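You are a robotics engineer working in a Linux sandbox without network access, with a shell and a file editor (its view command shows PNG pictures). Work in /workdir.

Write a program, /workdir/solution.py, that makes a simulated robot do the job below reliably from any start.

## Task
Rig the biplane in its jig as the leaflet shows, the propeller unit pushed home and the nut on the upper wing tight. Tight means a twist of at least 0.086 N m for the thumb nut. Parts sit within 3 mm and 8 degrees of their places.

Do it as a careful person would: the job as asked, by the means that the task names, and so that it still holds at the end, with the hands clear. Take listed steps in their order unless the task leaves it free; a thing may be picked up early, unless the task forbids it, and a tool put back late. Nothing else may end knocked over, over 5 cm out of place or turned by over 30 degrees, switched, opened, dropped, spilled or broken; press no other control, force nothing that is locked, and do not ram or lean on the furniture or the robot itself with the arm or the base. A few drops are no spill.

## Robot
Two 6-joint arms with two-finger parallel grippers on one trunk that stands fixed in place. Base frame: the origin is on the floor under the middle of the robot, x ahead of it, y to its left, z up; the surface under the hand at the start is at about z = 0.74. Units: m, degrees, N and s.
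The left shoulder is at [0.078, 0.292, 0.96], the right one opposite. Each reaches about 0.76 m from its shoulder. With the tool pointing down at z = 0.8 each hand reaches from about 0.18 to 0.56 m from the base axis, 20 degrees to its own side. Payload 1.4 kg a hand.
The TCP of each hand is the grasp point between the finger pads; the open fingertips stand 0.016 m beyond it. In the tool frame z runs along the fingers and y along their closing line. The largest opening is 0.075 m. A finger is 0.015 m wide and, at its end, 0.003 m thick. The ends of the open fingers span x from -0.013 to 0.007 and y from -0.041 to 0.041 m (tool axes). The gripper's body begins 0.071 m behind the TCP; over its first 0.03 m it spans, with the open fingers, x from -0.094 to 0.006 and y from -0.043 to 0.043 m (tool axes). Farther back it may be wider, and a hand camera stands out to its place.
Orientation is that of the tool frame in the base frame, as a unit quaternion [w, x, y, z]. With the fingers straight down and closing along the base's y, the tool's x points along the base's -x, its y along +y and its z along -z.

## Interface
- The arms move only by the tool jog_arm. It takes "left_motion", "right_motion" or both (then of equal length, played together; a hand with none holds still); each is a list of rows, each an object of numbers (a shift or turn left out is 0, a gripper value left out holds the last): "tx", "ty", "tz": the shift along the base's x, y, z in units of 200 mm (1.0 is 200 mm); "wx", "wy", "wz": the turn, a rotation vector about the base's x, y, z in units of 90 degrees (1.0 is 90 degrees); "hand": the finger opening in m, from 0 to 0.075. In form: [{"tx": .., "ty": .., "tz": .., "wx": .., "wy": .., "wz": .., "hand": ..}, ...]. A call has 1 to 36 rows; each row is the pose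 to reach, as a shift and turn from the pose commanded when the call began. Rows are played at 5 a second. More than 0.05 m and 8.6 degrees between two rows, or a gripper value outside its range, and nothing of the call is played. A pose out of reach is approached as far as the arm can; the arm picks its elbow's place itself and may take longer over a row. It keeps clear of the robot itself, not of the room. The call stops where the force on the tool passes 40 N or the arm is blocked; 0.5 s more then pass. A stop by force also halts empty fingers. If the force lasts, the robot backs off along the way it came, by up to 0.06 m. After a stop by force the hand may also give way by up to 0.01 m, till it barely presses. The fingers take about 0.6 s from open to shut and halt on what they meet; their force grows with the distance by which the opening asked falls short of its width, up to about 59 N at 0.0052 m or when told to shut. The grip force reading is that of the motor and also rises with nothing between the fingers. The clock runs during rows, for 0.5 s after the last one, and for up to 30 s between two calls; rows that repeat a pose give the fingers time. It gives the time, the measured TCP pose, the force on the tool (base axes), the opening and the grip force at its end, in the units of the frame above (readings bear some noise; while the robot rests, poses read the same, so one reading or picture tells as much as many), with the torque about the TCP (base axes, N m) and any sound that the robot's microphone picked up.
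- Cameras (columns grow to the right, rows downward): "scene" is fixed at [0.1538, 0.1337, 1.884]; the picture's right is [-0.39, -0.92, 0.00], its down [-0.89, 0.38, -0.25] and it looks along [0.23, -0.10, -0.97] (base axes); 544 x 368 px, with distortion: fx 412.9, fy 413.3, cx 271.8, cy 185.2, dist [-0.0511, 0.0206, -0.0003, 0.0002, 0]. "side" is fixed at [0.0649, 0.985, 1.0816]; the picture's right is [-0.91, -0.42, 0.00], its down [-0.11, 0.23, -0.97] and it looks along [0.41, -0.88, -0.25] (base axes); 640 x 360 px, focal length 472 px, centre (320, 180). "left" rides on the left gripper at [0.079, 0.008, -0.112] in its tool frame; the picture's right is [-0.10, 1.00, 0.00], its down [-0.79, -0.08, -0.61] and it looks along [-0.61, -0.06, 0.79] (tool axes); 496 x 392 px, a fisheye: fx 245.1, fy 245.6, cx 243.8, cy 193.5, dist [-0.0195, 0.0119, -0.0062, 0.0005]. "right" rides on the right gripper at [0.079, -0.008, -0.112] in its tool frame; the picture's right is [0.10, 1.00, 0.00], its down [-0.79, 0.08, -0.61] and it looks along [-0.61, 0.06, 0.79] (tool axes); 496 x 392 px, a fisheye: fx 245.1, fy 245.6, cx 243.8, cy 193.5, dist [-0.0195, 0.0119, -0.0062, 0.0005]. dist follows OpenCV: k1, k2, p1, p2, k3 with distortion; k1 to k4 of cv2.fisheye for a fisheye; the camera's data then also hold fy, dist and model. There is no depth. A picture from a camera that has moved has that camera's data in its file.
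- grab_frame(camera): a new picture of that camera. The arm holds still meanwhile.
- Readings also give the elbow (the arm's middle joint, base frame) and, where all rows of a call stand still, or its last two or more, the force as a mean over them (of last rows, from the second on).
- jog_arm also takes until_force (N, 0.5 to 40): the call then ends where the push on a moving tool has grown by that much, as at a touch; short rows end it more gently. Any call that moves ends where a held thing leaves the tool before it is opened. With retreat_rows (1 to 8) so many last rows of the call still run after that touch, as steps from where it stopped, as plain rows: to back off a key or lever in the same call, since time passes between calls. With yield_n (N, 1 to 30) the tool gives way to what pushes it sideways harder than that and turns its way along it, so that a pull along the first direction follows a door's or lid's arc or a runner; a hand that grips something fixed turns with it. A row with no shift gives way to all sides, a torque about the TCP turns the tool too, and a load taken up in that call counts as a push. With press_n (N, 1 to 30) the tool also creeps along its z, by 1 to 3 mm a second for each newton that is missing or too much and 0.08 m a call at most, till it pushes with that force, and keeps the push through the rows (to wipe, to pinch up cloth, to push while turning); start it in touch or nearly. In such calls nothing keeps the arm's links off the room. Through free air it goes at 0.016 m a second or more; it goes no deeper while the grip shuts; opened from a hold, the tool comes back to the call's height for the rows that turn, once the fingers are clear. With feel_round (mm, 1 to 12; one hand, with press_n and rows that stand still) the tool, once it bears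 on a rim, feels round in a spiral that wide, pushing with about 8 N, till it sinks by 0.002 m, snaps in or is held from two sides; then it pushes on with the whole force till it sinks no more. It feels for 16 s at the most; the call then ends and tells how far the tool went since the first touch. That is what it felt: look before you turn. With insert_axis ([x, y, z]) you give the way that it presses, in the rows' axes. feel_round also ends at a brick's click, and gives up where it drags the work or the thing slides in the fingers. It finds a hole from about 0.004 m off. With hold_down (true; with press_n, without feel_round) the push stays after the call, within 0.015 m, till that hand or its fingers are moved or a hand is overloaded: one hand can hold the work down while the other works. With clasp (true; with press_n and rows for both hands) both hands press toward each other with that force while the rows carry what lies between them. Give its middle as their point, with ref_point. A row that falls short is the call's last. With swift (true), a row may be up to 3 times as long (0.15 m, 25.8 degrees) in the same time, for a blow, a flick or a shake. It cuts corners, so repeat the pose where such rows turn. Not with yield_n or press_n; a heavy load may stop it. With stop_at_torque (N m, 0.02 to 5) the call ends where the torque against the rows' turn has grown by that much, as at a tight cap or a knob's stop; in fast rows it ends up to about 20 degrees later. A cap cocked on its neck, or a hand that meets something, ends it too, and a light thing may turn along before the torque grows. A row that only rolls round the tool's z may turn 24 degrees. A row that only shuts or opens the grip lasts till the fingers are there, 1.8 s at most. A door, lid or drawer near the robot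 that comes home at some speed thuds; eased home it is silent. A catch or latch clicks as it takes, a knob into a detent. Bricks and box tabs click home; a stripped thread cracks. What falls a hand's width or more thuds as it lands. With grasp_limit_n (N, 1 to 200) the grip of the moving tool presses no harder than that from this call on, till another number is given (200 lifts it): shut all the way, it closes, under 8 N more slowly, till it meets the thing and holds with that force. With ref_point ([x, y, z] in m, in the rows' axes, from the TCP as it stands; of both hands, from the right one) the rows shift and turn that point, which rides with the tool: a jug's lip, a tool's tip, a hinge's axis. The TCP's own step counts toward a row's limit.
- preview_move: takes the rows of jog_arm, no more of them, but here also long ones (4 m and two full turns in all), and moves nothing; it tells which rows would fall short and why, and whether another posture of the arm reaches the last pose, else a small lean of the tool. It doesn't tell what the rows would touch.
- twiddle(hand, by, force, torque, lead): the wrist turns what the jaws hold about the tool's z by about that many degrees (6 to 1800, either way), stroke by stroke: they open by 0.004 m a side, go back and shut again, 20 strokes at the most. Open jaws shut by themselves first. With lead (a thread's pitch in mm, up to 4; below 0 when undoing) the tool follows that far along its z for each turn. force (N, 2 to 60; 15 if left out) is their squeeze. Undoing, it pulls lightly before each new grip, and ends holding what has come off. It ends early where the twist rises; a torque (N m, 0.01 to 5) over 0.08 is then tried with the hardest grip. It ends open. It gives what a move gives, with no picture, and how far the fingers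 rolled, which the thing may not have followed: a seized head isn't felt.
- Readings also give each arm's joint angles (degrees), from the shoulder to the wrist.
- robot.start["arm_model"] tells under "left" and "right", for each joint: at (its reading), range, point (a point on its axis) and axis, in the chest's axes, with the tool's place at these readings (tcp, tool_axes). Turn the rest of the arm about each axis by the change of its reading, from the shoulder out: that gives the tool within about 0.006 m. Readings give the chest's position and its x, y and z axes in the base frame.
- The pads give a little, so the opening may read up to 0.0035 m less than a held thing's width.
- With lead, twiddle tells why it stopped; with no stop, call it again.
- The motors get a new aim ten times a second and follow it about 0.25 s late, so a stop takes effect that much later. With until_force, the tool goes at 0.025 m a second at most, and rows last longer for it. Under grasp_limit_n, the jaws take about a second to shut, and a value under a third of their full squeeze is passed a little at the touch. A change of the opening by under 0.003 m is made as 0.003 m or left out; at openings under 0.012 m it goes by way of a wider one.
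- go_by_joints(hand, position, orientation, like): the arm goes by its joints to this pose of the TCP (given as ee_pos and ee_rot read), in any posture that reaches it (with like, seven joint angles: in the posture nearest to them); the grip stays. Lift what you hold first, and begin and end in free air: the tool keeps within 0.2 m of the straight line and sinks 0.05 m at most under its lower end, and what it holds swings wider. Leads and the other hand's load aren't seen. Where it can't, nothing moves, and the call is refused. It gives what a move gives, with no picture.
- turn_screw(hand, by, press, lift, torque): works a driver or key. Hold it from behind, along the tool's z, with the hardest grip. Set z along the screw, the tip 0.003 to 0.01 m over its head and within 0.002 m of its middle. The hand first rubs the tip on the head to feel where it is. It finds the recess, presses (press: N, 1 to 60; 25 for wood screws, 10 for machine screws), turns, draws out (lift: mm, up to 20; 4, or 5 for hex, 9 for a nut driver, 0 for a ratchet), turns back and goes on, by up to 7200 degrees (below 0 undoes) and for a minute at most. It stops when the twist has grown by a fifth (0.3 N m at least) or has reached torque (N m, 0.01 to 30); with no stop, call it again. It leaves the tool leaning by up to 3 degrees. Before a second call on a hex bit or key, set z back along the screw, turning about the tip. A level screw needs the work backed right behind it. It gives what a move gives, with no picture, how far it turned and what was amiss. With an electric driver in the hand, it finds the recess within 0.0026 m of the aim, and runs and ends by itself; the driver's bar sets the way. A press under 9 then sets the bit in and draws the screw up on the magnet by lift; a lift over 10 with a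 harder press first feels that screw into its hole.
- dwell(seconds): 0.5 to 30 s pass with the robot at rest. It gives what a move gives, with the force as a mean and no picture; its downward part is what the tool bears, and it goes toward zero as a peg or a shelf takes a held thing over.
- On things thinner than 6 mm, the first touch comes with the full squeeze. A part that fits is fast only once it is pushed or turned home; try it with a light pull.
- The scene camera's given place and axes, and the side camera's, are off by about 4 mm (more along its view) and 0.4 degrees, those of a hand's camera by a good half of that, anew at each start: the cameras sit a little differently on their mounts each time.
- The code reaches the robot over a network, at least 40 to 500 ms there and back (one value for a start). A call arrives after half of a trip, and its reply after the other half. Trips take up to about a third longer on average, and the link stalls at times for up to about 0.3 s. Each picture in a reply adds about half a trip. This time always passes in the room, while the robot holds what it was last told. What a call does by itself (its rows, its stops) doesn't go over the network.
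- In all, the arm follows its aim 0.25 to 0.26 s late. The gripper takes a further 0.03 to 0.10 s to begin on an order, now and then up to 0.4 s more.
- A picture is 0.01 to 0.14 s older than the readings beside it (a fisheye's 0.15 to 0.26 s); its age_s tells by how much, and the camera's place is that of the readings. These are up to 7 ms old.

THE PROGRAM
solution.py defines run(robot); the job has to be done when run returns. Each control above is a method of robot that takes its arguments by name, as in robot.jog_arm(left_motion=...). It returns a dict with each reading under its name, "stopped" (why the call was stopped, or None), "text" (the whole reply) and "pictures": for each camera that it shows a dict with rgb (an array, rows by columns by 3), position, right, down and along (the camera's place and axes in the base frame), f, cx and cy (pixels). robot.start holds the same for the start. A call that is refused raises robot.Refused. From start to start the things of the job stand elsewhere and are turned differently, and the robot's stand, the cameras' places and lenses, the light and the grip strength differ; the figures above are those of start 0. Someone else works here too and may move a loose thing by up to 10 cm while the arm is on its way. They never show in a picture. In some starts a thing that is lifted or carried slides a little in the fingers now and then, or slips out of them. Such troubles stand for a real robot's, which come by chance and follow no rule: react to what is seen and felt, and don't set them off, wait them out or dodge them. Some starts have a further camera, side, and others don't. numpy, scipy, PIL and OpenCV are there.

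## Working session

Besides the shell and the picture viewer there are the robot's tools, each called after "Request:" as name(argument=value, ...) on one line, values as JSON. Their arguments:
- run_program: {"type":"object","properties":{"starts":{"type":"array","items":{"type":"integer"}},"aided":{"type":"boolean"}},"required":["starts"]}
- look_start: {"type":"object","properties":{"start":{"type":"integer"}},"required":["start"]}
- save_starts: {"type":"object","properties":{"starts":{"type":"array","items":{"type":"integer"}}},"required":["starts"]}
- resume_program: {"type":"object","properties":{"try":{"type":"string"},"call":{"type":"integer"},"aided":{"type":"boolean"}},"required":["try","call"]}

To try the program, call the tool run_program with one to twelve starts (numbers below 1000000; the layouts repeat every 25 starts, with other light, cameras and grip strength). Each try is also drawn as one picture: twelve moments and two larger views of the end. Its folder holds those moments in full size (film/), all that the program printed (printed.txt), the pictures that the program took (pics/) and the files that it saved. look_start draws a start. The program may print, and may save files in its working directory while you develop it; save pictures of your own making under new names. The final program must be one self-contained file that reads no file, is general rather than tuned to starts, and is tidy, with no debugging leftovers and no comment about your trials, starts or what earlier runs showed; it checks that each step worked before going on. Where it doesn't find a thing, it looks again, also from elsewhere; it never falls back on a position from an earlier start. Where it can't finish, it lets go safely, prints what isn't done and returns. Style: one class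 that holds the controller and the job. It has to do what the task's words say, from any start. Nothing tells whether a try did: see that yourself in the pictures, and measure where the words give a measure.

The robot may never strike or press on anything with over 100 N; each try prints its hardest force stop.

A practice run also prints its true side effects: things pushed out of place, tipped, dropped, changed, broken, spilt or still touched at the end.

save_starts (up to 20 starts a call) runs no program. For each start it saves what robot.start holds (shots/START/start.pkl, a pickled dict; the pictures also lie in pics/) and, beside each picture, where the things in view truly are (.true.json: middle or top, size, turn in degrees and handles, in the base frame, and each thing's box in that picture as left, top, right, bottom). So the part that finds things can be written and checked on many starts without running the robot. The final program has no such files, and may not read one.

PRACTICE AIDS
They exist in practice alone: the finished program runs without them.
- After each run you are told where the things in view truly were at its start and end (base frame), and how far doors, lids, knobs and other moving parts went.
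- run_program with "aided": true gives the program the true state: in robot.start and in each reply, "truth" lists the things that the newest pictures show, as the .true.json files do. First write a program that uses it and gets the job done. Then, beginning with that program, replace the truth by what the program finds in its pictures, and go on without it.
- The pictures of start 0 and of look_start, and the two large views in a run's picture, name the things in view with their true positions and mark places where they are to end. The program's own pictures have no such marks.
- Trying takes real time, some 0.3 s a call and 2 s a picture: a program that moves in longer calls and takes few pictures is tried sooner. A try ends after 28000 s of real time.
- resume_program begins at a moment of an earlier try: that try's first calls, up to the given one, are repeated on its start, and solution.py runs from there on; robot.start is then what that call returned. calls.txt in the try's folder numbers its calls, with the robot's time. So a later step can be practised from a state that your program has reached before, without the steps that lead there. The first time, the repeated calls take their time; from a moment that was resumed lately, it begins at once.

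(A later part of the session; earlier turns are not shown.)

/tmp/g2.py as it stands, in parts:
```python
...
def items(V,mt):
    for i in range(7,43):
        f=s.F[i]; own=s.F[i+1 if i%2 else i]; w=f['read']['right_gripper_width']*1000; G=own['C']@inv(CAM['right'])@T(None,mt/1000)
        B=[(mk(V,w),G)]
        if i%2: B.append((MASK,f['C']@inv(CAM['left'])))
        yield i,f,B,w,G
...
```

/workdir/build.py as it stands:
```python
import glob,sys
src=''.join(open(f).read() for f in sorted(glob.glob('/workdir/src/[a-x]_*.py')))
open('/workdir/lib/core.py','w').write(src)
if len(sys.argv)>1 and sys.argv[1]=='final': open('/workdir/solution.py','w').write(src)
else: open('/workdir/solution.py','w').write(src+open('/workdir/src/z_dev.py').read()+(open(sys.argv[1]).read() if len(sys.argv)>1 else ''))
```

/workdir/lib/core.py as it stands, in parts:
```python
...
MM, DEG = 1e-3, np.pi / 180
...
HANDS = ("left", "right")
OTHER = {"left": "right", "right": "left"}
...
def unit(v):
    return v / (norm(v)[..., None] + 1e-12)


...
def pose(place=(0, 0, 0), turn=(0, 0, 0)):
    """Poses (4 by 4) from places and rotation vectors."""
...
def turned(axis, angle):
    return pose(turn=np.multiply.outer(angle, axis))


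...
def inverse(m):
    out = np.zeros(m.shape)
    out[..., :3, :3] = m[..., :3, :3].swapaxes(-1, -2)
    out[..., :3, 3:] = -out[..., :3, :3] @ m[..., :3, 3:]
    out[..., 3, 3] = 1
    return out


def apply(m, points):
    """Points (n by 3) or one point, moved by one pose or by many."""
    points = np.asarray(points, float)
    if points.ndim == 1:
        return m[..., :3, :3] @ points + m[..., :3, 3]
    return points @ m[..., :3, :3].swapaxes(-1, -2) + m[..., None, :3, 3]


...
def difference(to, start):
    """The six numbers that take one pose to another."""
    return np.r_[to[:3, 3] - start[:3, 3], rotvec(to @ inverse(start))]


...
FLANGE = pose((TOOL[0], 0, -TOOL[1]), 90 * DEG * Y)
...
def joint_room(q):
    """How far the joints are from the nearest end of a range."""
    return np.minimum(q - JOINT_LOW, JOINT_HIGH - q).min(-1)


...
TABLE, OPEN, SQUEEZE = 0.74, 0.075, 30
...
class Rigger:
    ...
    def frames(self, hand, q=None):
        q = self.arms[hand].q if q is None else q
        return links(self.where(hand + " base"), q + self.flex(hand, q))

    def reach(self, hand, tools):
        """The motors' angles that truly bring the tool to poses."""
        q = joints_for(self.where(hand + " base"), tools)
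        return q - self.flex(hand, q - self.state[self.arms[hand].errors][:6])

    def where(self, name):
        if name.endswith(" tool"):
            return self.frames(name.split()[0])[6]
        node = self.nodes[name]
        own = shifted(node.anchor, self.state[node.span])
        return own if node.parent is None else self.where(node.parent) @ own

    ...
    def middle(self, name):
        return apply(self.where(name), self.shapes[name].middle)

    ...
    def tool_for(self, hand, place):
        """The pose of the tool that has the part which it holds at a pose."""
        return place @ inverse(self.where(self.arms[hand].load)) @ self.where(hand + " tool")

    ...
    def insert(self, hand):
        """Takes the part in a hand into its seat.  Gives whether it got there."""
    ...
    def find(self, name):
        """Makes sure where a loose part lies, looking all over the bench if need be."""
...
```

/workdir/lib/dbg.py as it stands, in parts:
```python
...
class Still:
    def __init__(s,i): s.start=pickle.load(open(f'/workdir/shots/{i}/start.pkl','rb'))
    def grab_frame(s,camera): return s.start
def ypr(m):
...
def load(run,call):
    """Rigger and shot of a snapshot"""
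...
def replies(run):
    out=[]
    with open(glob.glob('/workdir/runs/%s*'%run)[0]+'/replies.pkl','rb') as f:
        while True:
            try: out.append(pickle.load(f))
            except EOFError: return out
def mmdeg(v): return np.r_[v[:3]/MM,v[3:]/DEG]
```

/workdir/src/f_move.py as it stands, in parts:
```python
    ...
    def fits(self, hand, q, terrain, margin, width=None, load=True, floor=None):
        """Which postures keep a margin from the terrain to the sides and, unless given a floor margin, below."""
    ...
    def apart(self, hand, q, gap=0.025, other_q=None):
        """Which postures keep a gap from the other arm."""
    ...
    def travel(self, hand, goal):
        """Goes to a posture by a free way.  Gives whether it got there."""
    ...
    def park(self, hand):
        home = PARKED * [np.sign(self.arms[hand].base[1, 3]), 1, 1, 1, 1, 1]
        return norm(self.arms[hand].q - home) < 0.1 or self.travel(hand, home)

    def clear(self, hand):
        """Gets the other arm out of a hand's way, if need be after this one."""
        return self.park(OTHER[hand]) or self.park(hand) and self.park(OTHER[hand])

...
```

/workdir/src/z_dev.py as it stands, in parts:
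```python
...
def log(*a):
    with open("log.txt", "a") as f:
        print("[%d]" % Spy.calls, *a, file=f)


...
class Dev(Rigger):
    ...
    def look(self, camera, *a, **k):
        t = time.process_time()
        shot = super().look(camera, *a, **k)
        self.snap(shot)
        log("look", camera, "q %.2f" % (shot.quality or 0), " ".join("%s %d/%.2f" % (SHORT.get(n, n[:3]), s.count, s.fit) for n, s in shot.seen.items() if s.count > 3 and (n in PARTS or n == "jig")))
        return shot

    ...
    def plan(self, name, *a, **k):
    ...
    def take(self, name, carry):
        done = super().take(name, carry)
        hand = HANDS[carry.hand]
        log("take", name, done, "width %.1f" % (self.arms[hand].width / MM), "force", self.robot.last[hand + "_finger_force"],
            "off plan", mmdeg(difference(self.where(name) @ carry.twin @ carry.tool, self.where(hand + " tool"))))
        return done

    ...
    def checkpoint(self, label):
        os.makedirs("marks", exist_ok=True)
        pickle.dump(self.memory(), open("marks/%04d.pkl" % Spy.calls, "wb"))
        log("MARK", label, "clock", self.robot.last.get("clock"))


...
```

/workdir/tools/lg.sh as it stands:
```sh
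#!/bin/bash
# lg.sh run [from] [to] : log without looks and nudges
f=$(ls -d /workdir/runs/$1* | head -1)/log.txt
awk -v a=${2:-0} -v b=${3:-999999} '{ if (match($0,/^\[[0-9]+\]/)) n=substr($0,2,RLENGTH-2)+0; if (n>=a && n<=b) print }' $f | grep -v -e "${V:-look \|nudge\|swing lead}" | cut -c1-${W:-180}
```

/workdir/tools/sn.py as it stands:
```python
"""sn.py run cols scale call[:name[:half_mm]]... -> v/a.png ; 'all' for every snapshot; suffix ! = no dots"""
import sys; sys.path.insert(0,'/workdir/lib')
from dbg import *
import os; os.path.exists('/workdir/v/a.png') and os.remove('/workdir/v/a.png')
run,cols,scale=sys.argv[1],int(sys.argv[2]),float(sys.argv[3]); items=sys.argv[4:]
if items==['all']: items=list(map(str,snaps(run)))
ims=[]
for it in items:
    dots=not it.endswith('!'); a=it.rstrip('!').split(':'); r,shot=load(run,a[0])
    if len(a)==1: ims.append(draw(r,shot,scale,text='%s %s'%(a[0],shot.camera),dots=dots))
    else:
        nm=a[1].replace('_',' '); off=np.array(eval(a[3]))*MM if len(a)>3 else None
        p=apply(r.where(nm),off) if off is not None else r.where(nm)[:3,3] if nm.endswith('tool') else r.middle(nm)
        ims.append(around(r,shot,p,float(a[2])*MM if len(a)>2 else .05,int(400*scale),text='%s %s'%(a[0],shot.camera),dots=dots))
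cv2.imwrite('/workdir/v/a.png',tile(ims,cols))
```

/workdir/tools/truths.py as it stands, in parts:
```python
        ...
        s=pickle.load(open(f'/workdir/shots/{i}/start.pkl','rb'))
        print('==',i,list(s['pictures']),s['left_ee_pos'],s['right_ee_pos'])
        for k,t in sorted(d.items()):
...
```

```bash
cd /workdir; tools/lg.sh 025 | cut -c1-150 | head -70
```

```text
[256] True
[256]     inspected gaps [ 1.13 -0.37 -1.39  1.13 -0.51 -1.38] rot [-0.65 -0.03 -0.67] doubt 0.66
[256] MARK fitted fin clock 510.3
[258] search propeller right True [ -43.38 -364.66   30.59    0.25   -0.71   -0.17]
[260] plan propeller right  1.8 lean 24 21 at [-11.84   0.     2.15] 3.9s
[264] settle right True [-0.52 -0.08 -0.45 -0.    0.2  -0.07] in 2
[265] refit nut 0.27 -> 0.42 [ 0.09 -0.43 -0.89  0.31 -0.56 -0.08]
[267] settle right True [ 0.79 -0.35  0.58 -0.24 -0.27  0.15] in 2
[271] take propeller True width 21.2 force 25.7 off plan [ 0.72 -0.02  0.5  -0.01 -0.41  0.  ]
[271] MARK taken propeller clock 543.9
[274] MARK ready propeller clock 557.9
[276]     miss 2.67 gaps [-22.91   2.39   1.38 -23.06   2.38   1.43] rot [0.28 0.13 0.72] doubt 2.61
[279]     miss 2.45 gaps [-14.75   2.21   1.29 -14.75   2.21   1.29] rot [ 0.01 -0.08  0.02] doubt 2.61
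[282]     miss 1.33 gaps [-17.17  -0.27   1.33 -17.11  -0.27   1.4 ] rot [ 0.37 -0.15 -0.29] doubt 1.50
[285]     miss 0.82 gaps [-22.08  -0.7    0.03 -22.07  -0.7    0.11] rot [ 0.4   1.22 -0.03] doubt 1.52
[288]     miss 1.88 gaps [-15.08   1.31   1.48 -15.06   1.31   1.52] rot [ 0.19 -0.03 -0.12] doubt 1.52
[291]     miss 0.73 gaps [-18.21   0.51   0.64 -18.2    0.51   0.65] rot [ 0.04  0.79 -0.03] doubt 1.52
[294]     miss 0.67 gaps [-18.94   0.51   0.54 -18.94   0.51   0.56] rot [ 0.07  0.97 -0.01] doubt 1.53
[297]     miss 2.12 gaps [-17.9   -1.35  -1.49 -17.89  -1.35  -1.49] rot [-0.03  0.3  -0.04] doubt 1.33
[300]     miss 0.76 gaps [-13.82  -0.59  -0.25 -13.78  -0.59  -0.25] rot [ 0.01 -0.73 -0.19] doubt 1.34
[303]     miss 0.77 gaps [-13.69  -0.63  -0.16 -13.72  -0.63  -0.19] rot [-0.11 -0.74  0.15] doubt 1.35
[306]     miss 1.94 gaps [-14.12   1.21   1.62 -14.08   1.21   1.69] rot [ 0.33 -0.3  -0.21] doubt 1.35
[309]     miss 0.38 gaps [-19.05   0.19   0.37 -19.04   0.19   0.41] rot [ 0.17  0.91 -0.04] doubt 1.36
[312]     miss 1.54 gaps [-14.66  -0.14   1.61 -14.6   -0.14   1.6 ] rot [-0.05 -0.25 -0.29] doubt 1.36
[315]     miss 0.70 gaps [-19.13   0.65   0.38 -19.13   0.65   0.45] rot [0.3  0.98 0.  ] doubt 1.36
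[318]     miss 1.82 gaps [-14.04   0.74   1.75 -13.99   0.74   1.78] rot [ 0.14 -0.37 -0.24] doubt 1.37
[321]     miss 0.47 gaps [-18.93  -0.1    0.47 -18.92  -0.1    0.49] rot [ 0.06  0.88 -0.05] doubt 1.37
[324]     miss 1.15 gaps [-16.22  -0.28   1.18 -16.19  -0.28   1.17] rot [-0.05  0.16 -0.14] doubt 1.38
[327]     miss 0.36 gaps [-19.48   0.18   0.32 -19.45   0.18   0.37] rot [ 0.24  1.01 -0.13] doubt 1.38
[330]     miss 1.44 gaps [-15.21   0.13   1.52 -15.19   0.13   1.51] rot [-0.04 -0.13 -0.1 ] doubt 1.38
[333]     miss 0.54 gaps [-19.83   0.48   0.32 -19.86   0.48   0.37] rot [0.24 1.13 0.14] doubt 1.39
[336]     miss 1.46 gaps [-15.8   -0.65   1.35 -15.75  -0.65   1.34] rot [-0.08 -0.14 -0.24] doubt 1.27
[339]     miss 0.64 gaps [-19.31  -0.4    0.43 -19.23  -0.4    0.47] rot [ 0.2   0.8  -0.38] doubt 1.28
[342]     miss 1.81 gaps [-16.    -1.17   1.41 -15.97  -1.17   1.36] rot [-0.25 -0.1  -0.18] doubt 1.29
[345]     miss 0.75 gaps [-19.54   0.6    0.52 -19.45   0.6    0.62] rot [ 0.47  0.92 -0.43] doubt 1.29
[349]     miss 1.87 gaps [-20.54  -0.6   -1.63 -20.51  -0.6   -1.69] rot [-0.26  0.31 -0.14] doubt 1.30
[352]     miss 4.48 gaps [-14.74   3.73   2.64 -14.73   3.73   2.71] rot [ 0.34 -0.39 -0.03] doubt 1.30
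[355]     miss 0.75 gaps [-22.61  -0.32   0.67 -22.65  -0.32   0.56] rot [-0.51  1.49  0.16] doubt 1.31
[358]     miss 1.23 gaps [-17.88  -0.98  -0.49 -17.84  -0.98  -0.57] rot [-0.39  0.24 -0.2 ] doubt 1.31
[361]     miss 0.18 gaps [-16.32   0.25   0.06 -16.35   0.25   0.01] rot [-0.21 -0.06  0.16] doubt 1.31
[362]     edging gaps [-15.35  -0.38   0.51 -15.37  -0.38   0.4 ] rot [-0.52 -0.46  0.07] doubt 1.50
[363]     edging gaps [-11.72   0.17   0.87 -11.63   0.17   0.92] rot [ 0.23 -0.82 -0.41] doubt 1.64
[364]     edging gaps [-10.15  -0.13   0.74 -10.09  -0.13   0.9 ] rot [ 0.75 -0.61 -0.3 ] doubt 1.75
[367]     swung gaps [-9.7  -1.06  0.52 -9.61 -1.07  0.68] rot [ 0.74 -0.72 -0.44] doubt 1.32
[367] MARK entered propeller clock 635.9
[367] Traceback (most recent call last):
  File "solution.py", line 2047, in run
    r.work() if not hasattr(r, "trial") else r.trial(resumed)
                                             ~~~~~~~^^^^^^^^^
  File "solution.py", line 2071, in trial
    self.mount(name)
    ~~~~~~~~~~^^^^^^
  File "solution.py", line 1871, in mount
    if self.fit_in(hand):
       ~~~~~~~~~~~^^^^^^
  File "solution.py", line 1842, in fit_in
    if not self.insert(hand):
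           ~~~~~~~~~~~^^^^^^
  File "solution.py", line 1715, in insert
    self.checkpoint("entered " + name)
    ~~~~~~~~~~~~~~~^^^^^^^^^^^^^^^^^^^
  File "solution.py", line 2058, in checkpoint
    raise RuntimeError("stop")
RuntimeError: stop

[367] MARK end clock 635.9
```

```bash
cd /workdir; python3 tools/sn.py 025 3 1.15 '360:propeller:50' '361:propeller:50' '366:propeller:50' '367:propeller:50' '367:propeller:35:(0,0,0)!' '361:propeller:35:(0,0,0)!'; V=nudge tools/lg.sh 025 358 368 | head -20
```

```text
[358] look left q 0.62 jig 107/0.63 LW 49/0.48 RS 3/0.25 UW 71/0.69 fus 95/0.48 pro 19/0.36
[358]     miss 1.23 gaps [-17.88  -0.98  -0.49 -17.84  -0.98  -0.57] rot [-0.39  0.24 -0.2 ] doubt 1.31
[360] look right q 0.69 jig 117/0.63 LW 78/0.65 LS 16/0.63 RS 17/0.53 UW 56/0.56 fus 36/0.41 pro 75/0.32
[361] look left q 0.62 jig 107/0.63 LW 49/0.50 RS 5/0.24 UW 71/0.69 fus 93/0.47 pro 19/0.33
[361]     miss 0.18 gaps [-16.32   0.25   0.06 -16.35   0.25   0.01] rot [-0.21 -0.06  0.16] doubt 1.31
[362]     edging gaps [-15.35  -0.38   0.51 -15.37  -0.38   0.4 ] rot [-0.52 -0.46  0.07] doubt 1.50
[363]     edging gaps [-11.72   0.17   0.87 -11.63   0.17   0.92] rot [ 0.23 -0.82 -0.41] doubt 1.64
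[364]     edging gaps [-10.15  -0.13   0.74 -10.09  -0.13   0.9 ] rot [ 0.75 -0.61 -0.3 ] doubt 1.75
[366] look right q 0.66 jig 122/0.61 LW 90/0.64 LS 16/0.62 RS 17/0.53 UW 56/0.54 fus 41/0.21 pro 71/0.27
[367] look left q 0.62 jig 108/0.64 LW 49/0.49 RS 7/0.37 UW 71/0.69 fus 91/0.46 pro 17/0.33
[367]     swung gaps [-9.7  -1.06  0.52 -9.61 -1.07  0.68] rot [ 0.74 -0.72 -0.44] doubt 1.32
[367] MARK entered propeller clock 635.9
[367] Traceback (most recent call last):
  File "solution.py", line 2047, in run
    r.work() if not hasattr(r, "trial") else r.trial(resumed)
                                             ~~~~~~~^^^^^^^^^
  File "solution.py", line 2071, in trial
    self.mount(name)
    ~~~~~~~~~~^^^^^^
  File "solution.py", line 1871, in mount
```

View /workdir/v/a.png

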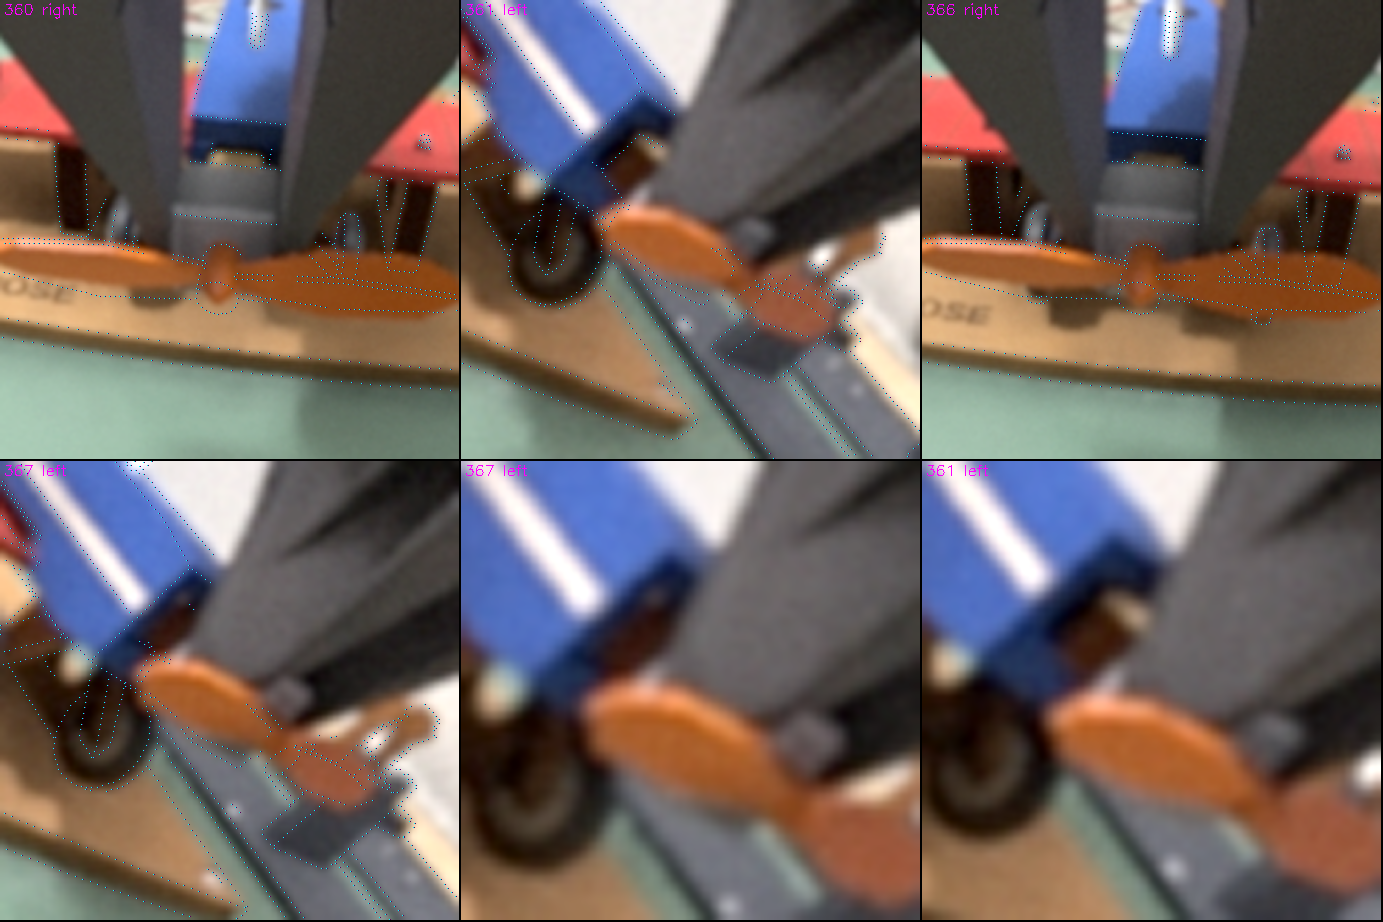

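```bash
cd /workdir; cat tools/rf.py; cat tools/ortho.py; cat > /tmp/x2.py <<'E'


class Trial(Dev):
    def survey(self, hand, name, point, n, far=(0.075, 0.11)):
        """views from well spread directions"""
        seen = []
        self.clear(hand) if self.arms[OTHER[hand]].load is None else None
        self.arms[hand].opening = OPEN
        qs = []
        for _ in range(4):
            N, arm, terrain = 6000, self.arms[hand], self.terrain()
            offset = point - arm.base[:3, 3]
            turns = (turned(Z, np.arctan2(offset[1], offset[0])) @ turned(Y, self.rng.uniform(-40, 130, N) * DEG)
                     @ turned(Z, self.rng.uniform(-78, 78, N) * DEG) @ turned(X, self.rng.uniform(-115, 115, N) * DEG) @ FLANGE)
            rays = unit(np.c_[self.rng.uniform(-0.6, 0.6, N), self.rng.uniform(-0.8, -0.2, N), np.ones(N)])
            local = apply(self.nodes[hand].anchor, rays * self.rng.uniform(*far, N)[:, None])
            turns[:, :3, 3] = point - (turns[:, :3, :3] @ local[..., None])[..., 0]
            q = self.reach(hand, turns)
            q = q[joint_room(q) > 4 * DEG][:1500]
            q = q[self.fits(hand, q, terrain, 0.014)]
            qs.append(q[self.apart(hand, q, 0.03)])
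        q = np.vstack(qs)
        ways = unit((self.frames(hand, q)[:, 6] @ self.nodes[hand].anchor)[:, :3, 3] - point)
        log("survey", name, len(q))
        for i in range(n):
            if not len(q):
                break
            k = ways[:, 2].argmax() if not seen else (ways @ np.array(seen).T).max(1).argmin()
            seen.append(ways[k])
            if self.travel(hand, q[k]):
                self.look(hand)
                if self.arms[OTHER[hand]].load:
                    pass
                log("   view", name, inverse(self.where(name))[:3, :3] @ ways[k])

    def trial(self, resumed):
        for name, n in (("propeller", 7), ("nut", 4), ("pylon", 5)):
            self.find(name)
            self.survey("right", name, self.middle(name), n, (0.09, 0.14))
        self.survey("right", "fuselage", apply(self.where("fuselage"), (-0.055, 0, 0.015)), 4, (0.09, 0.14))
        self.survey("right", "lower wing", apply(self.where("lower wing"), (0, -0.096, 0.01)), 3, (0.09, 0.14))
        self.checkpoint("surveyed")
        for name in ("right strut", "upper wing"):
            self.find(name)
            carry = self.plan(name)
            hand = HANDS[carry.hand]
            self.clear(hand)
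            self.take(name, carry)
            spot = pose((0.36, 0.0, 0.97)) @ pose(-self.middle(name)) @ self.where(name)
            for lean in (0, 10, 20):
                if self.travel(hand, self.reach(hand, self.tool_for(hand, pose((0.001 * lean, 0, 0)) @ spot))):
                    break
            self.look(hand)
            self.survey(OTHER[hand], name, self.middle(name) if "strut" in name else apply(self.where(name), (0, -0.08 if hand == "left" else 0.08, 0)), 6, (0.09, 0.14))
            self.park(OTHER[hand])
            self.park(hand)
E
echo "025_start9 256" > resume.txt; python3 build.py /tmp/x2.py; python3 -c "import solution"
```

```text
"""rf.py fn1,fn2 run[:from[:to]]... : refit model literals. A part's pose is shared between snapshots of a run as long as its node keeps its anchor"""
import sys; sys.path.insert(0,'/workdir/lib'); sys.path.insert(0,'/workdir/tools')
from refit import *
def items_of(specs,names=None):
    items=[]
    for spec in specs:
        a=spec.split(':'); lo=int(a[1]) if len(a)>1 else 0; hi=int(a[2]) if len(a)>2 else 99999
        for c in snaps(a[0]):
            if not lo<=c<=hi: continue
            r,shot=load(a[0],c)
            if shot.camera=='scene' or not hasattr(shot,'quality'): continue
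            def key(k,r=r,c=c,run=a[0]):
                if k in('leaflet',): return None
                n=r.nodes[k]
                if k in r.held(): return (run,k,c)
                return (run,k,round(float(n.anchor.sum()),9),len(r.fitted) if k in r.fitted else 0)
            items.append((r,shot,key))
    return items
if __name__=='__main__':
    fns=[getattr(core,f) for f in sys.argv[1].split(',')]
    items=items_of(sys.argv[2:]); print(len(items),'views')
    refit(items,fns)
"""ortho.py name axis level u0 u1 v0 v1 cols px_per_mm run:call[+call..]... -> v/a.png : picture(s) projected on a plane of a thing's frame, ticks every 5 mm"""
import sys; sys.path.insert(0,'/workdir/lib')
from dbg import *
name=sys.argv[1].replace('_',' '); axis=int(sys.argv[2]); level=float(sys.argv[3]); u0,u1,v0,v1=map(float,sys.argv[4:8]); cols=int(sys.argv[8]); s=float(sys.argv[9])
ims=[]
for it in sys.argv[10:]:
    lv=level
    if '@' in it: it,lv=it.split('@'); lv=float(lv)
    run,calls=it.split(':'); acc=[]
    for c in calls.split('+'):
        r,shot=load(run,c)
        U,V=np.meshgrid(np.arange(u0,u1,1/s),np.arange(v1,v0,-1/s))
        P=np.insert(np.stack([U,V],-1),axis,lv,-1)*MM
        px=project(shot.lens,apply(inverse(r.where(shot.camera))@r.where(name),P)).astype(np.float32)
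        acc.append(cv2.remap(shot.image,px,None,cv2.INTER_CUBIC))
    im=np.mean(acc,0)[...,::-1]; im=np.clip((np.maximum(im,0)/np.percentile(im,99.5))**.65*255,0,255).astype(np.uint8).copy()
    for u in np.arange(np.ceil(u0/5)*5,u1,5):
        for v in np.arange(np.ceil(v0/5)*5,v1,5):
            x,y=int(round((u-u0)*s)),int(round((v1-v)*s)); cv2.circle(im,(x,y),1,(0,255,255) if u%10 or v%10 else (0,0,255),-1)
        if u%10==0: cv2.putText(im,'%d'%u,(int((u-u0)*s)-8,im.shape[0]-3),0,.38,(255,255,0),1)
    for v in np.arange(np.ceil(v0/10)*10,v1,10): cv2.putText(im,'%d'%v,(1,int((v1-v)*s)+4),0,.38,(255,255,0),1)
    cv2.putText(im,it[:20],(25,12),0,.4,(255,0,255),1); ims.append(im)
cv2.imwrite('/workdir/v/a.png',tile(ims,cols))
```

Request:
resume_program(try="025_start9", call=256)

```text
start 9: the program ran to its end; ended at 974 s after 139 calls; force stops 0; side effects: biplane strut on the floor; picture: runs/026_start9/film.png
truly, at the start (base frame, m): lower wing middle [0.395, 0.27, 0.76], turned -90.0 degrees; upper wing middle [0.477, 0.27, 0.757], turned -90.0 degrees; tailplane middle [0.557, 0.27, 0.756], turned -90.0 degrees; fuselage middle [0.547, 0.071, 0.775], turned -98.0 degrees; wing strut middle [0.537, -0.364, 0.775], turned -90.0 degrees; wing strut middle [0.537, -0.4, 0.775], turned -90.0 degrees; wing pylon middle [0.615, -0.305, 0.751], turned -146.0 degrees; tail fin middle [0.542, -0.436, 0.77], turned -90.0 degrees; propeller unit middle [0.411, -0.4, 0.771], turned -90.0 degrees; thumb nut middle [0.56, -0.174, 0.746], turned 9.0 degrees; mailing box lid flap middle [0.3, -0.581, 0.741], turned to 0.0 degrees (shut 90.0, open 0.0); mailing box left lid wing middle [0.191, -0.671, 0.741], turned to 0.0 degrees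 (shut 90.0, open 0.0); mailing box lid middle [0.3, -0.673, 0.741], turned to 0.0 degrees (shut 90.0, open 0.0); mailing box right lid wing middle [0.409, -0.671, 0.741], turned to 0.0 degrees (shut 90.0, open 0.0); mailing box left back ear middle [0.181, -0.771, 0.741], turned to 0.0 degrees (shut 90.0, open 0.0); mailing box back wall middle [0.3, -0.77, 0.741], turned to -0.0 degrees (shut 90.0, open 0.0)
truly, at the end (base frame, m): lower wing middle [0.465, -0.035, 0.79], turned -90.0 degrees; upper wing middle [0.469, 0.255, 0.757], turned -91.0 degrees; tailplane middle [0.58, -0.035, 0.814], turned -90.0 degrees; fuselage middle [0.503, -0.035, 0.802], turned -90.0 degrees; wing strut middle [0.537, -0.364, 0.775], turned -90.0 degrees; wing strut middle [0.173, -0.427, 0.001], turned 22.0 degrees; wing pylon middle [0.615, -0.305, 0.751], turned -146.0 degrees; tail fin middle [0.585, -0.035, 0.829], turned -90.0 degrees; propeller unit middle [0.411, -0.4, 0.771], turned -90.0 degrees; thumb nut middle [0.56, -0.174, 0.746], turned 9.0 degrees; mailing box lid flap middle [0.3, -0.581, 0.741], turned to 0.0 degrees (shut 90.0, open 0.0); mailing box left lid wing middle [0.191, -0.671, 0.741], turned to 0.0 degrees (shut 90.0, open 0.0); mailing box lid middle [0.3, -0.673, 0.741], turned to 0.0 degrees (shut 90.0, open 0.0)
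truly, parts that move: mailing box lid flap turns from 90 (shut) to 0 (open) degrees: 0 at the start, 0 to 0 on the way, 0 at the end; mailing box left lid wing turns from 90 (shut) to 0 (open) degrees: 0 at the start, 0 to 0 on the way, 0 at the end; mailing box lid turns from 90 (shut) to 0 (open) degrees: 0 at the start, 0 to 0 on the way, 0 at the end; mailing box right lid wing turns from 90 (shut) to 0 (open) degrees: 0 at the start, 0 to 0 on the way, 0 at the end; mailing box left back ear turns from 90 (shut) to 0 (open) degrees: 0 at the start, 0 to 0 on the way, 0 at the end; mailing box back wall turns from 90 (shut) to 0 (open) degrees: -0 at the start, -0 to -0 on the way, -0 at the end; mailing box right back ear turns from 90 (shut) to 0 (open) degrees: 0 at the start, 0 to 0 on the way, 0 at the end; pendant lamp rocker turns from -7 (shut) to 7 (open) degrees: 7 at the start, 7 to 7 on the way, 7 at the end
```

```bash
cd /workdir; tools/lg.sh 026 | cut -c1-110 | head -70
```

```text
[258] survey propeller 1420
[260] refit propeller 0.33 -> 0.52 [ 1.14  0.02 -0.41  0.02 -1.69  0.51]
[260]    view propeller [-0.01 -0.01  1.  ]
[262]    view propeller [-0.93 -0.37  0.05]
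[265] refit propeller 0.24 -> 0.44 [-2.11  0.48  0.09  3.79  2.39  2.96]
[265]    view propeller [-0.33  0.94  0.01]
[268]    view propeller [-0.05 -0.91  0.4 ]
[271]    view propeller [0.59 0.74 0.32]
[273]    view propeller [-0.73  0.38  0.56]
[275]    view propeller [-0.58 -0.44  0.69]
[278] search nut right True [  95.1  -135.65    1.09 -106.33    0.87   -0.49]
[280] search nut right True [  97.25 -137.68   -0.14   -0.29   10.73   -3.66]
[282] search nut right True [  94.86 -137.35    0.36  -98.15   -0.89   -0.53]
[283] survey nut 73
[286]    view nut [-0.18 -0.41  0.89]
[289]    view nut [0.79 0.54 0.3 ]
[291]    view nut [ 0.74 -0.35  0.58]
[293]    view nut [ 0.3  -0.66  0.69]
[295] survey pylon 189
[297]    view pylon [ 0.27 -0.19  0.95]
[300] refit nut 0.25 -> 0.48 [-1.1   0.44 -1.94  1.33  2.69 -1.17]
[300]    view pylon [-0.73  0.63  0.25]
[302]    view pylon [0.5  0.83 0.25]
[304]    view pylon [ 0.95 -0.06  0.32]
[306]    view pylon [-0.05  0.58  0.82]
[306] survey fuselage 1233
[308]    view fuselage [0.   0.02 1.  ]
[311]    view fuselage [-0.59 -0.79 -0.19]
[313]    view fuselage [-0.75  0.63 -0.21]
[316]    view fuselage [ 0.61 -0.75  0.26]
[316] survey lower wing 1236
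[319]    view lower wing [-0.05  0.13  0.99]
[322]    view lower wing [-0.42 -0.9  -0.11]
[324]    view lower wing [-0.9   0.44 -0.05]
[324] MARK surveyed clock 742.7
[326] plan right strut right  0.0 lean 9 9 at [-0.11  0.   42.28] 3.6s
[330] settle right True [ 0.36  0.64 -1.01  0.22  0.29  0.09] in 2
[337] settle right False [-0.14 -0.09 -0.22 -0.18  0.45 -0.35] in 6
[341] take right strut True width 2.4 force 28.7 off plan [ 0.53  0.07  0.29 -0.87  0.32 -0.06]
[343] survey right strut 45
[346]    view right strut [-0.67  0.52  0.53]
[349]    view right strut [0.33 0.94 0.07]
[352]    view right strut [-0.56  0.81 -0.19]
[354]    view right strut [-0.94  0.33 -0.09]
[357]    view right strut [-0.3   0.9   0.31]
[361]    view right strut [-0.09  0.91 -0.4 ]
[366] plan upper wing left  0.4 lean 8 8 at [ 0.   61.64  2.  ] 3.4s
[370] settle left True [-0.03  0.2  -0.64  0.35  0.07 -0.17] in 2
[372] settle left True [-1.01  0.54  0.17 -0.08  0.39  0.25] in 1
[376] take upper wing True width 51.2 force 25.1 off plan [-0.55  0.5   0.13  0.02  0.6   0.06]
[377] STOP jog_arm stopped in row 6 (left hand): the held thing left the tool; the commanded pose is now the m
[378] travel left False [-43.21  26.13 -18.96  73.44  -4.75  50.23] 0.1s
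[380] survey upper wing 195
[381] SOUND ['heard: thud, thud']
[382]    view upper wing [-0.23 -0.36  0.91]
[384]    view upper wing [ 0.07 -0.94 -0.33]
[387]    view upper wing [-1.    0.08 -0.02]
[389]    view upper wing [-0.65 -0.74  0.14]
[391]    view upper wing [ 0.2  -0.87  0.45]
[393]    view upper wing [-0.77 -0.11  0.63]
[395] MARK end clock 973.7
```

```bash
cd /workdir; python3 tools/sn.py 026 4 0.95 '260:propeller:55!' '262:propeller:55!' '265:propeller:35!' '268:propeller:35!' '271:propeller:45!' '273:propeller:55!' '275:propeller:55!' '313:fuselage:25:(-57,0,13)!'
```

```text
(no output)
```

View /workdir/v/a.png

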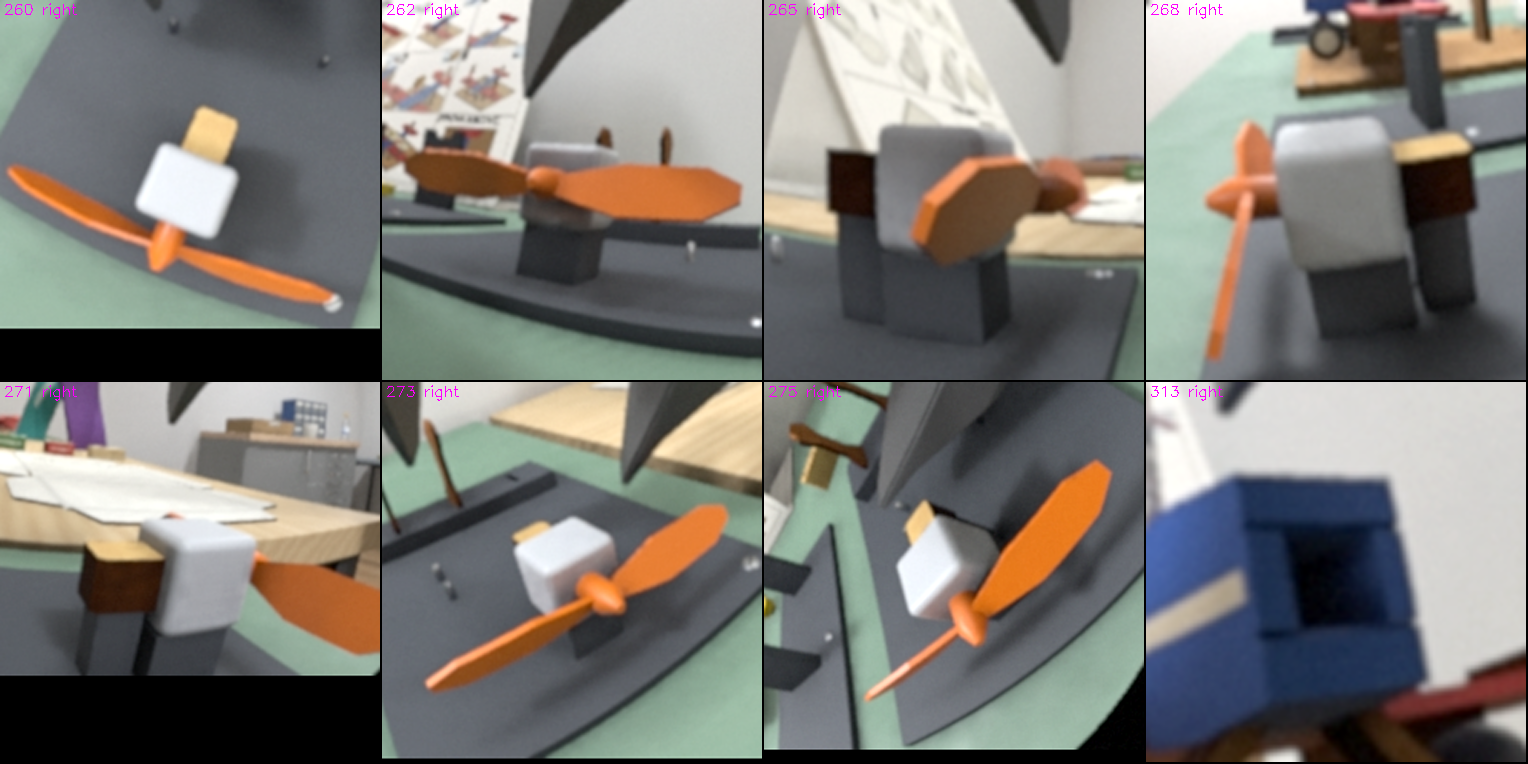

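```bash
cd /workdir; python3 tools/ortho.py tray 2 31 -158 -95 -52 52 3 6 026:260 026:260@37 026:260@42; cp v/a.png v/b.png;  python3 tools/ortho.py tray 0 -142 -55 55 15 47 1 7 026:262 026:273; cp v/a.png v/c.png; python3 tools/ortho.py tray 1 -6 -156 -96 15 47 1 7 026:268 026:265@6; python3 - <<'E'
import cv2,sys; sys.path.insert(0,'/workdir/lib')
from dbg import tile
import numpy as np
a,b,c=[cv2.imread('/workdir/v/%s.png'%k) for k in 'abc']
low=np.hstack([c,a[:c.shape[0]]]); W=max(low.shape[1],b.shape[1])
cv2.imwrite('/workdir/v/a.png',np.vstack([cv2.copyMakeBorder(i,0,0,0,W-i.shape[1],0) for i in (b,low)]))
E
```

```text
(no output)
```

View /workdir/v/a.png

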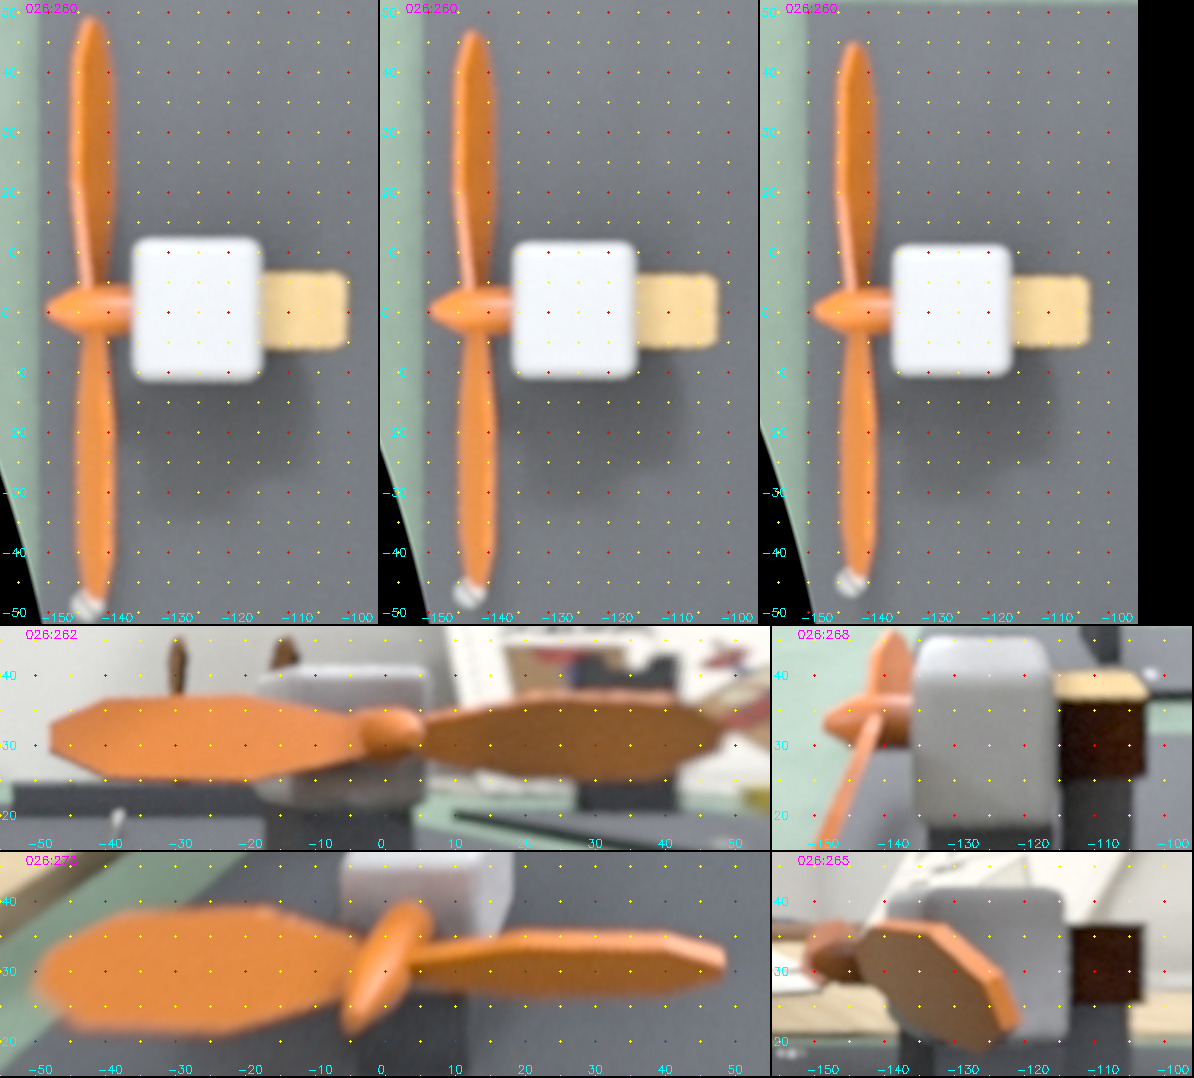

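```bash
cd /workdir; python3 tools/sn.py 026 6 0.63 '286:nut:16' '289:nut:16' '291:nut:16' '293:nut:16' '286:nut:16!' '293:nut:16!' '297:pylon:22' '300:pylon:22' '302:pylon:22' '304:pylon:22' '306:pylon:22' '297:pylon:22!' '346:right_strut:38' '349:right_strut:38' '352:right_strut:38' '354:right_strut:38' '357:right_strut:38' '361:right_strut:38' '308:fuselage:25:(-5,0,50)' '316:fuselage:25:(-5,0,50)' '311:fuselage:25:(-5,0,50)' '319:lower_wing:18:(-2,-96,10)' '322:lower_wing:18:(-2,-96,10)' '324:lower_wing:18:(-2,-96,10)'
```

```text
(no output)
```

View /workdir/v/a.png

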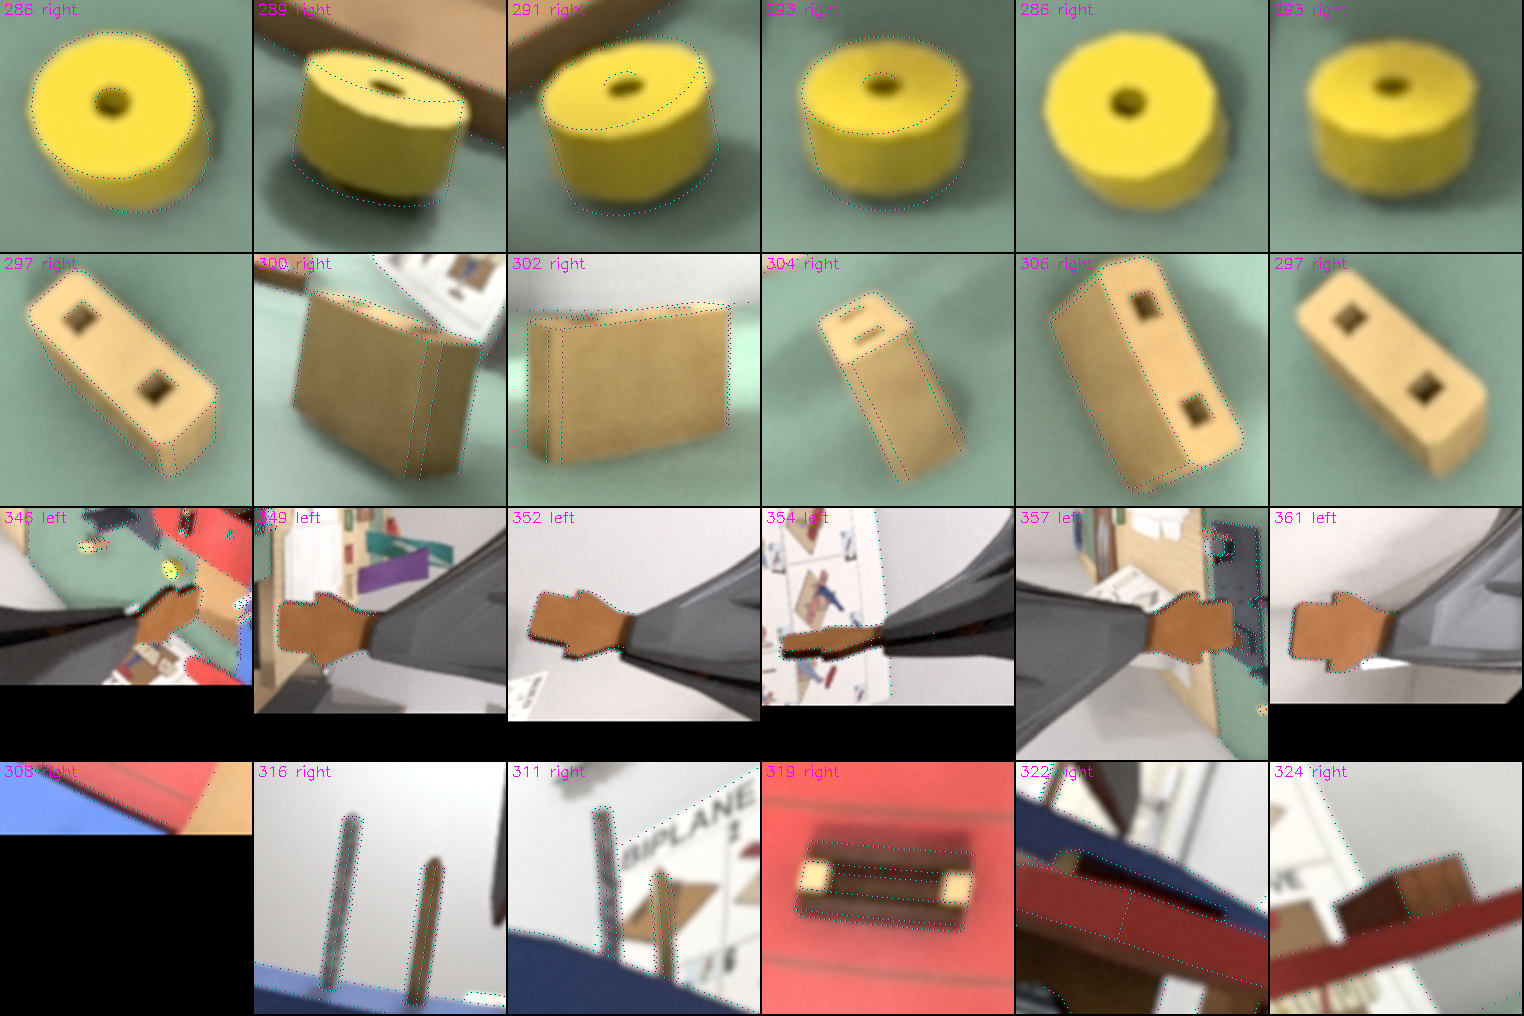

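```bash
cd /workdir; python3 - <<'E'
import json,glob
seen=set()
for i in (9,7,11,14):
  for f in glob.glob('/workdir/shots/%d/pics/*scene*.true.json'%i):
    d=json.load(open(f)); d=d if isinstance(d,list) else d.get('things',d)
    for t in d:
        k=t.get('name')
        if (i==9 or 'nut' in k) and not 'mailing' in k: print(i,{a:b for a,b in t.items() if a!='box'})
E
python3 tools/sn.py 026 3 1.0 '371:left_tool:50' '373:left_tool:50' '376:left_tool:50'; cp v/a.png v/b.png; python3 tools/ortho.py nut 1 0 -14 14 -3 16 4 12 026:289 026:291 ; python3 - <<'E'
import sys; sys.path.insert(0,'/workdir/lib')
from dbg import *
for n,k,kw,rep in replies('026'):
    if 372<=n<=378 and k!='grab_frame': print(n,k,len(kw.get('left_motion',[])),rep['left_gripper_width'],rep['left_finger_force'],rep['left_ee_pos'],rep['stopped'],[l for l in rep['text'].split('\n') if 'heard' in l])
r,s=load('026',376); print(mmdeg(difference(inverse(r.where('left tool'))@r.where('upper wing'),pose())))
E
python3 tools/sn.py 026 4 0.9 '371:left_tool:50' '373:left_tool:50' '376:left_tool:50' '289:nut:16!'
```

```text
9 {'name': 'lower wing', 'centre': [0.395, 0.27, 0.76], 'size': [0.28, 0.052, 0.011], 'yaw': -90.0, 'tilt': 0, 'foot_top_z': [0.755, 0.766]}
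9 {'name': 'upper wing', 'centre': [0.477, 0.27, 0.757], 'size': [0.28, 0.052, 0.004], 'yaw': -90.0, 'tilt': 0, 'foot_top_z': [0.755, 0.759]}
9 {'name': 'tailplane', 'centre': [0.557, 0.27, 0.756], 'size': [0.108, 0.038, 0.003], 'yaw': -90.0, 'tilt': 0, 'foot_top_z': [0.755, 0.758]}
9 {'name': 'fuselage', 'centre': [0.547, 0.071, 0.775], 'size': [0.07, 0.193, 0.101], 'yaw': -98.0, 'tilt': 15, 'foot_top_z': [0.7, 0.85]}
9 {'name': 'wing strut', 'centre': [0.537, -0.364, 0.775], 'size': [0.003, 0.023, 0.06], 'yaw': -90.0, 'tilt': 0, 'foot_top_z': [0.745, 0.805]}
9 {'name': 'wing strut', 'centre': [0.537, -0.4, 0.775], 'size': [0.003, 0.023, 0.06], 'yaw': -90.0, 'tilt': 0, 'foot_top_z': [0.745, 0.805]}
9 {'name': 'wing pylon', 'centre': [0.615, -0.305, 0.751], 'size': [0.012, 0.034, 0.022], 'yaw': -146.0, 'tilt': 0, 'foot_top_z': [0.74, 0.762]}
9 {'name': 'tail fin', 'centre': [0.542, -0.436, 0.77], 'size': [0.003, 0.035, 0.051], 'yaw': -90.0, 'tilt': 2, 'foot_top_z': [0.744, 0.796]}
9 {'name': 'propeller unit', 'centre': [0.411, -0.4, 0.771], 'size': [0.096, 0.048, 0.022], 'yaw': -90.0, 'tilt': 0, 'foot_top_z': [0.76, 0.782]}
9 {'name': 'thumb nut', 'centre': [0.56, -0.174, 0.746], 'size': [0.02, 0.02, 0.013], 'yaw': 9.0, 'tilt': 0, 'foot_top_z': [0.74, 0.753]}
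7 {'name': 'thumb nut', 'centre': [0.32, -0.317, 0.749], 'size': [0.02, 0.02, 0.013], 'yaw': -86.0, 'tilt': 90, 'foot_top_z': [0.736, 0.762]}
11 {'name': 'thumb nut', 'centre': [0.486, -0.269, 0.749], 'size': [0.02, 0.02, 0.013], 'yaw': 7.0, 'tilt': 90, 'foot_top_z': [0.736, 0.762]}
14 {'name': 'thumb nut', 'centre': [0.445, -0.484, 0.749], 'size': [0.02, 0.02, 0.013], 'yaw': 174.0, 'tilt': 90, 'foot_top_z': [0.736, 0.762]}
372 jog_arm 7 0.0672 0.1 [0.4808, 0.3313, 0.7682] None []
374 jog_arm 7 0.0512 25.7 [0.4809, 0.3315, 0.7684] None []
375 jog_arm 8 0.0512 25.1 [0.4796, 0.3316, 0.7906] None []
377 jog_arm 20 0.0216 0.0 [0.4686, 0.2557, 0.8616] stopped in row 6 (left hand): the held thing left the tool; the commanded pose is now the measured one []
378 go_by_joints 0 0.0 0.1 [0.4687, 0.2556, 0.8615] None []
[ -60.75   -0.59   18.66 -123.09 -122.91    8.08]
```

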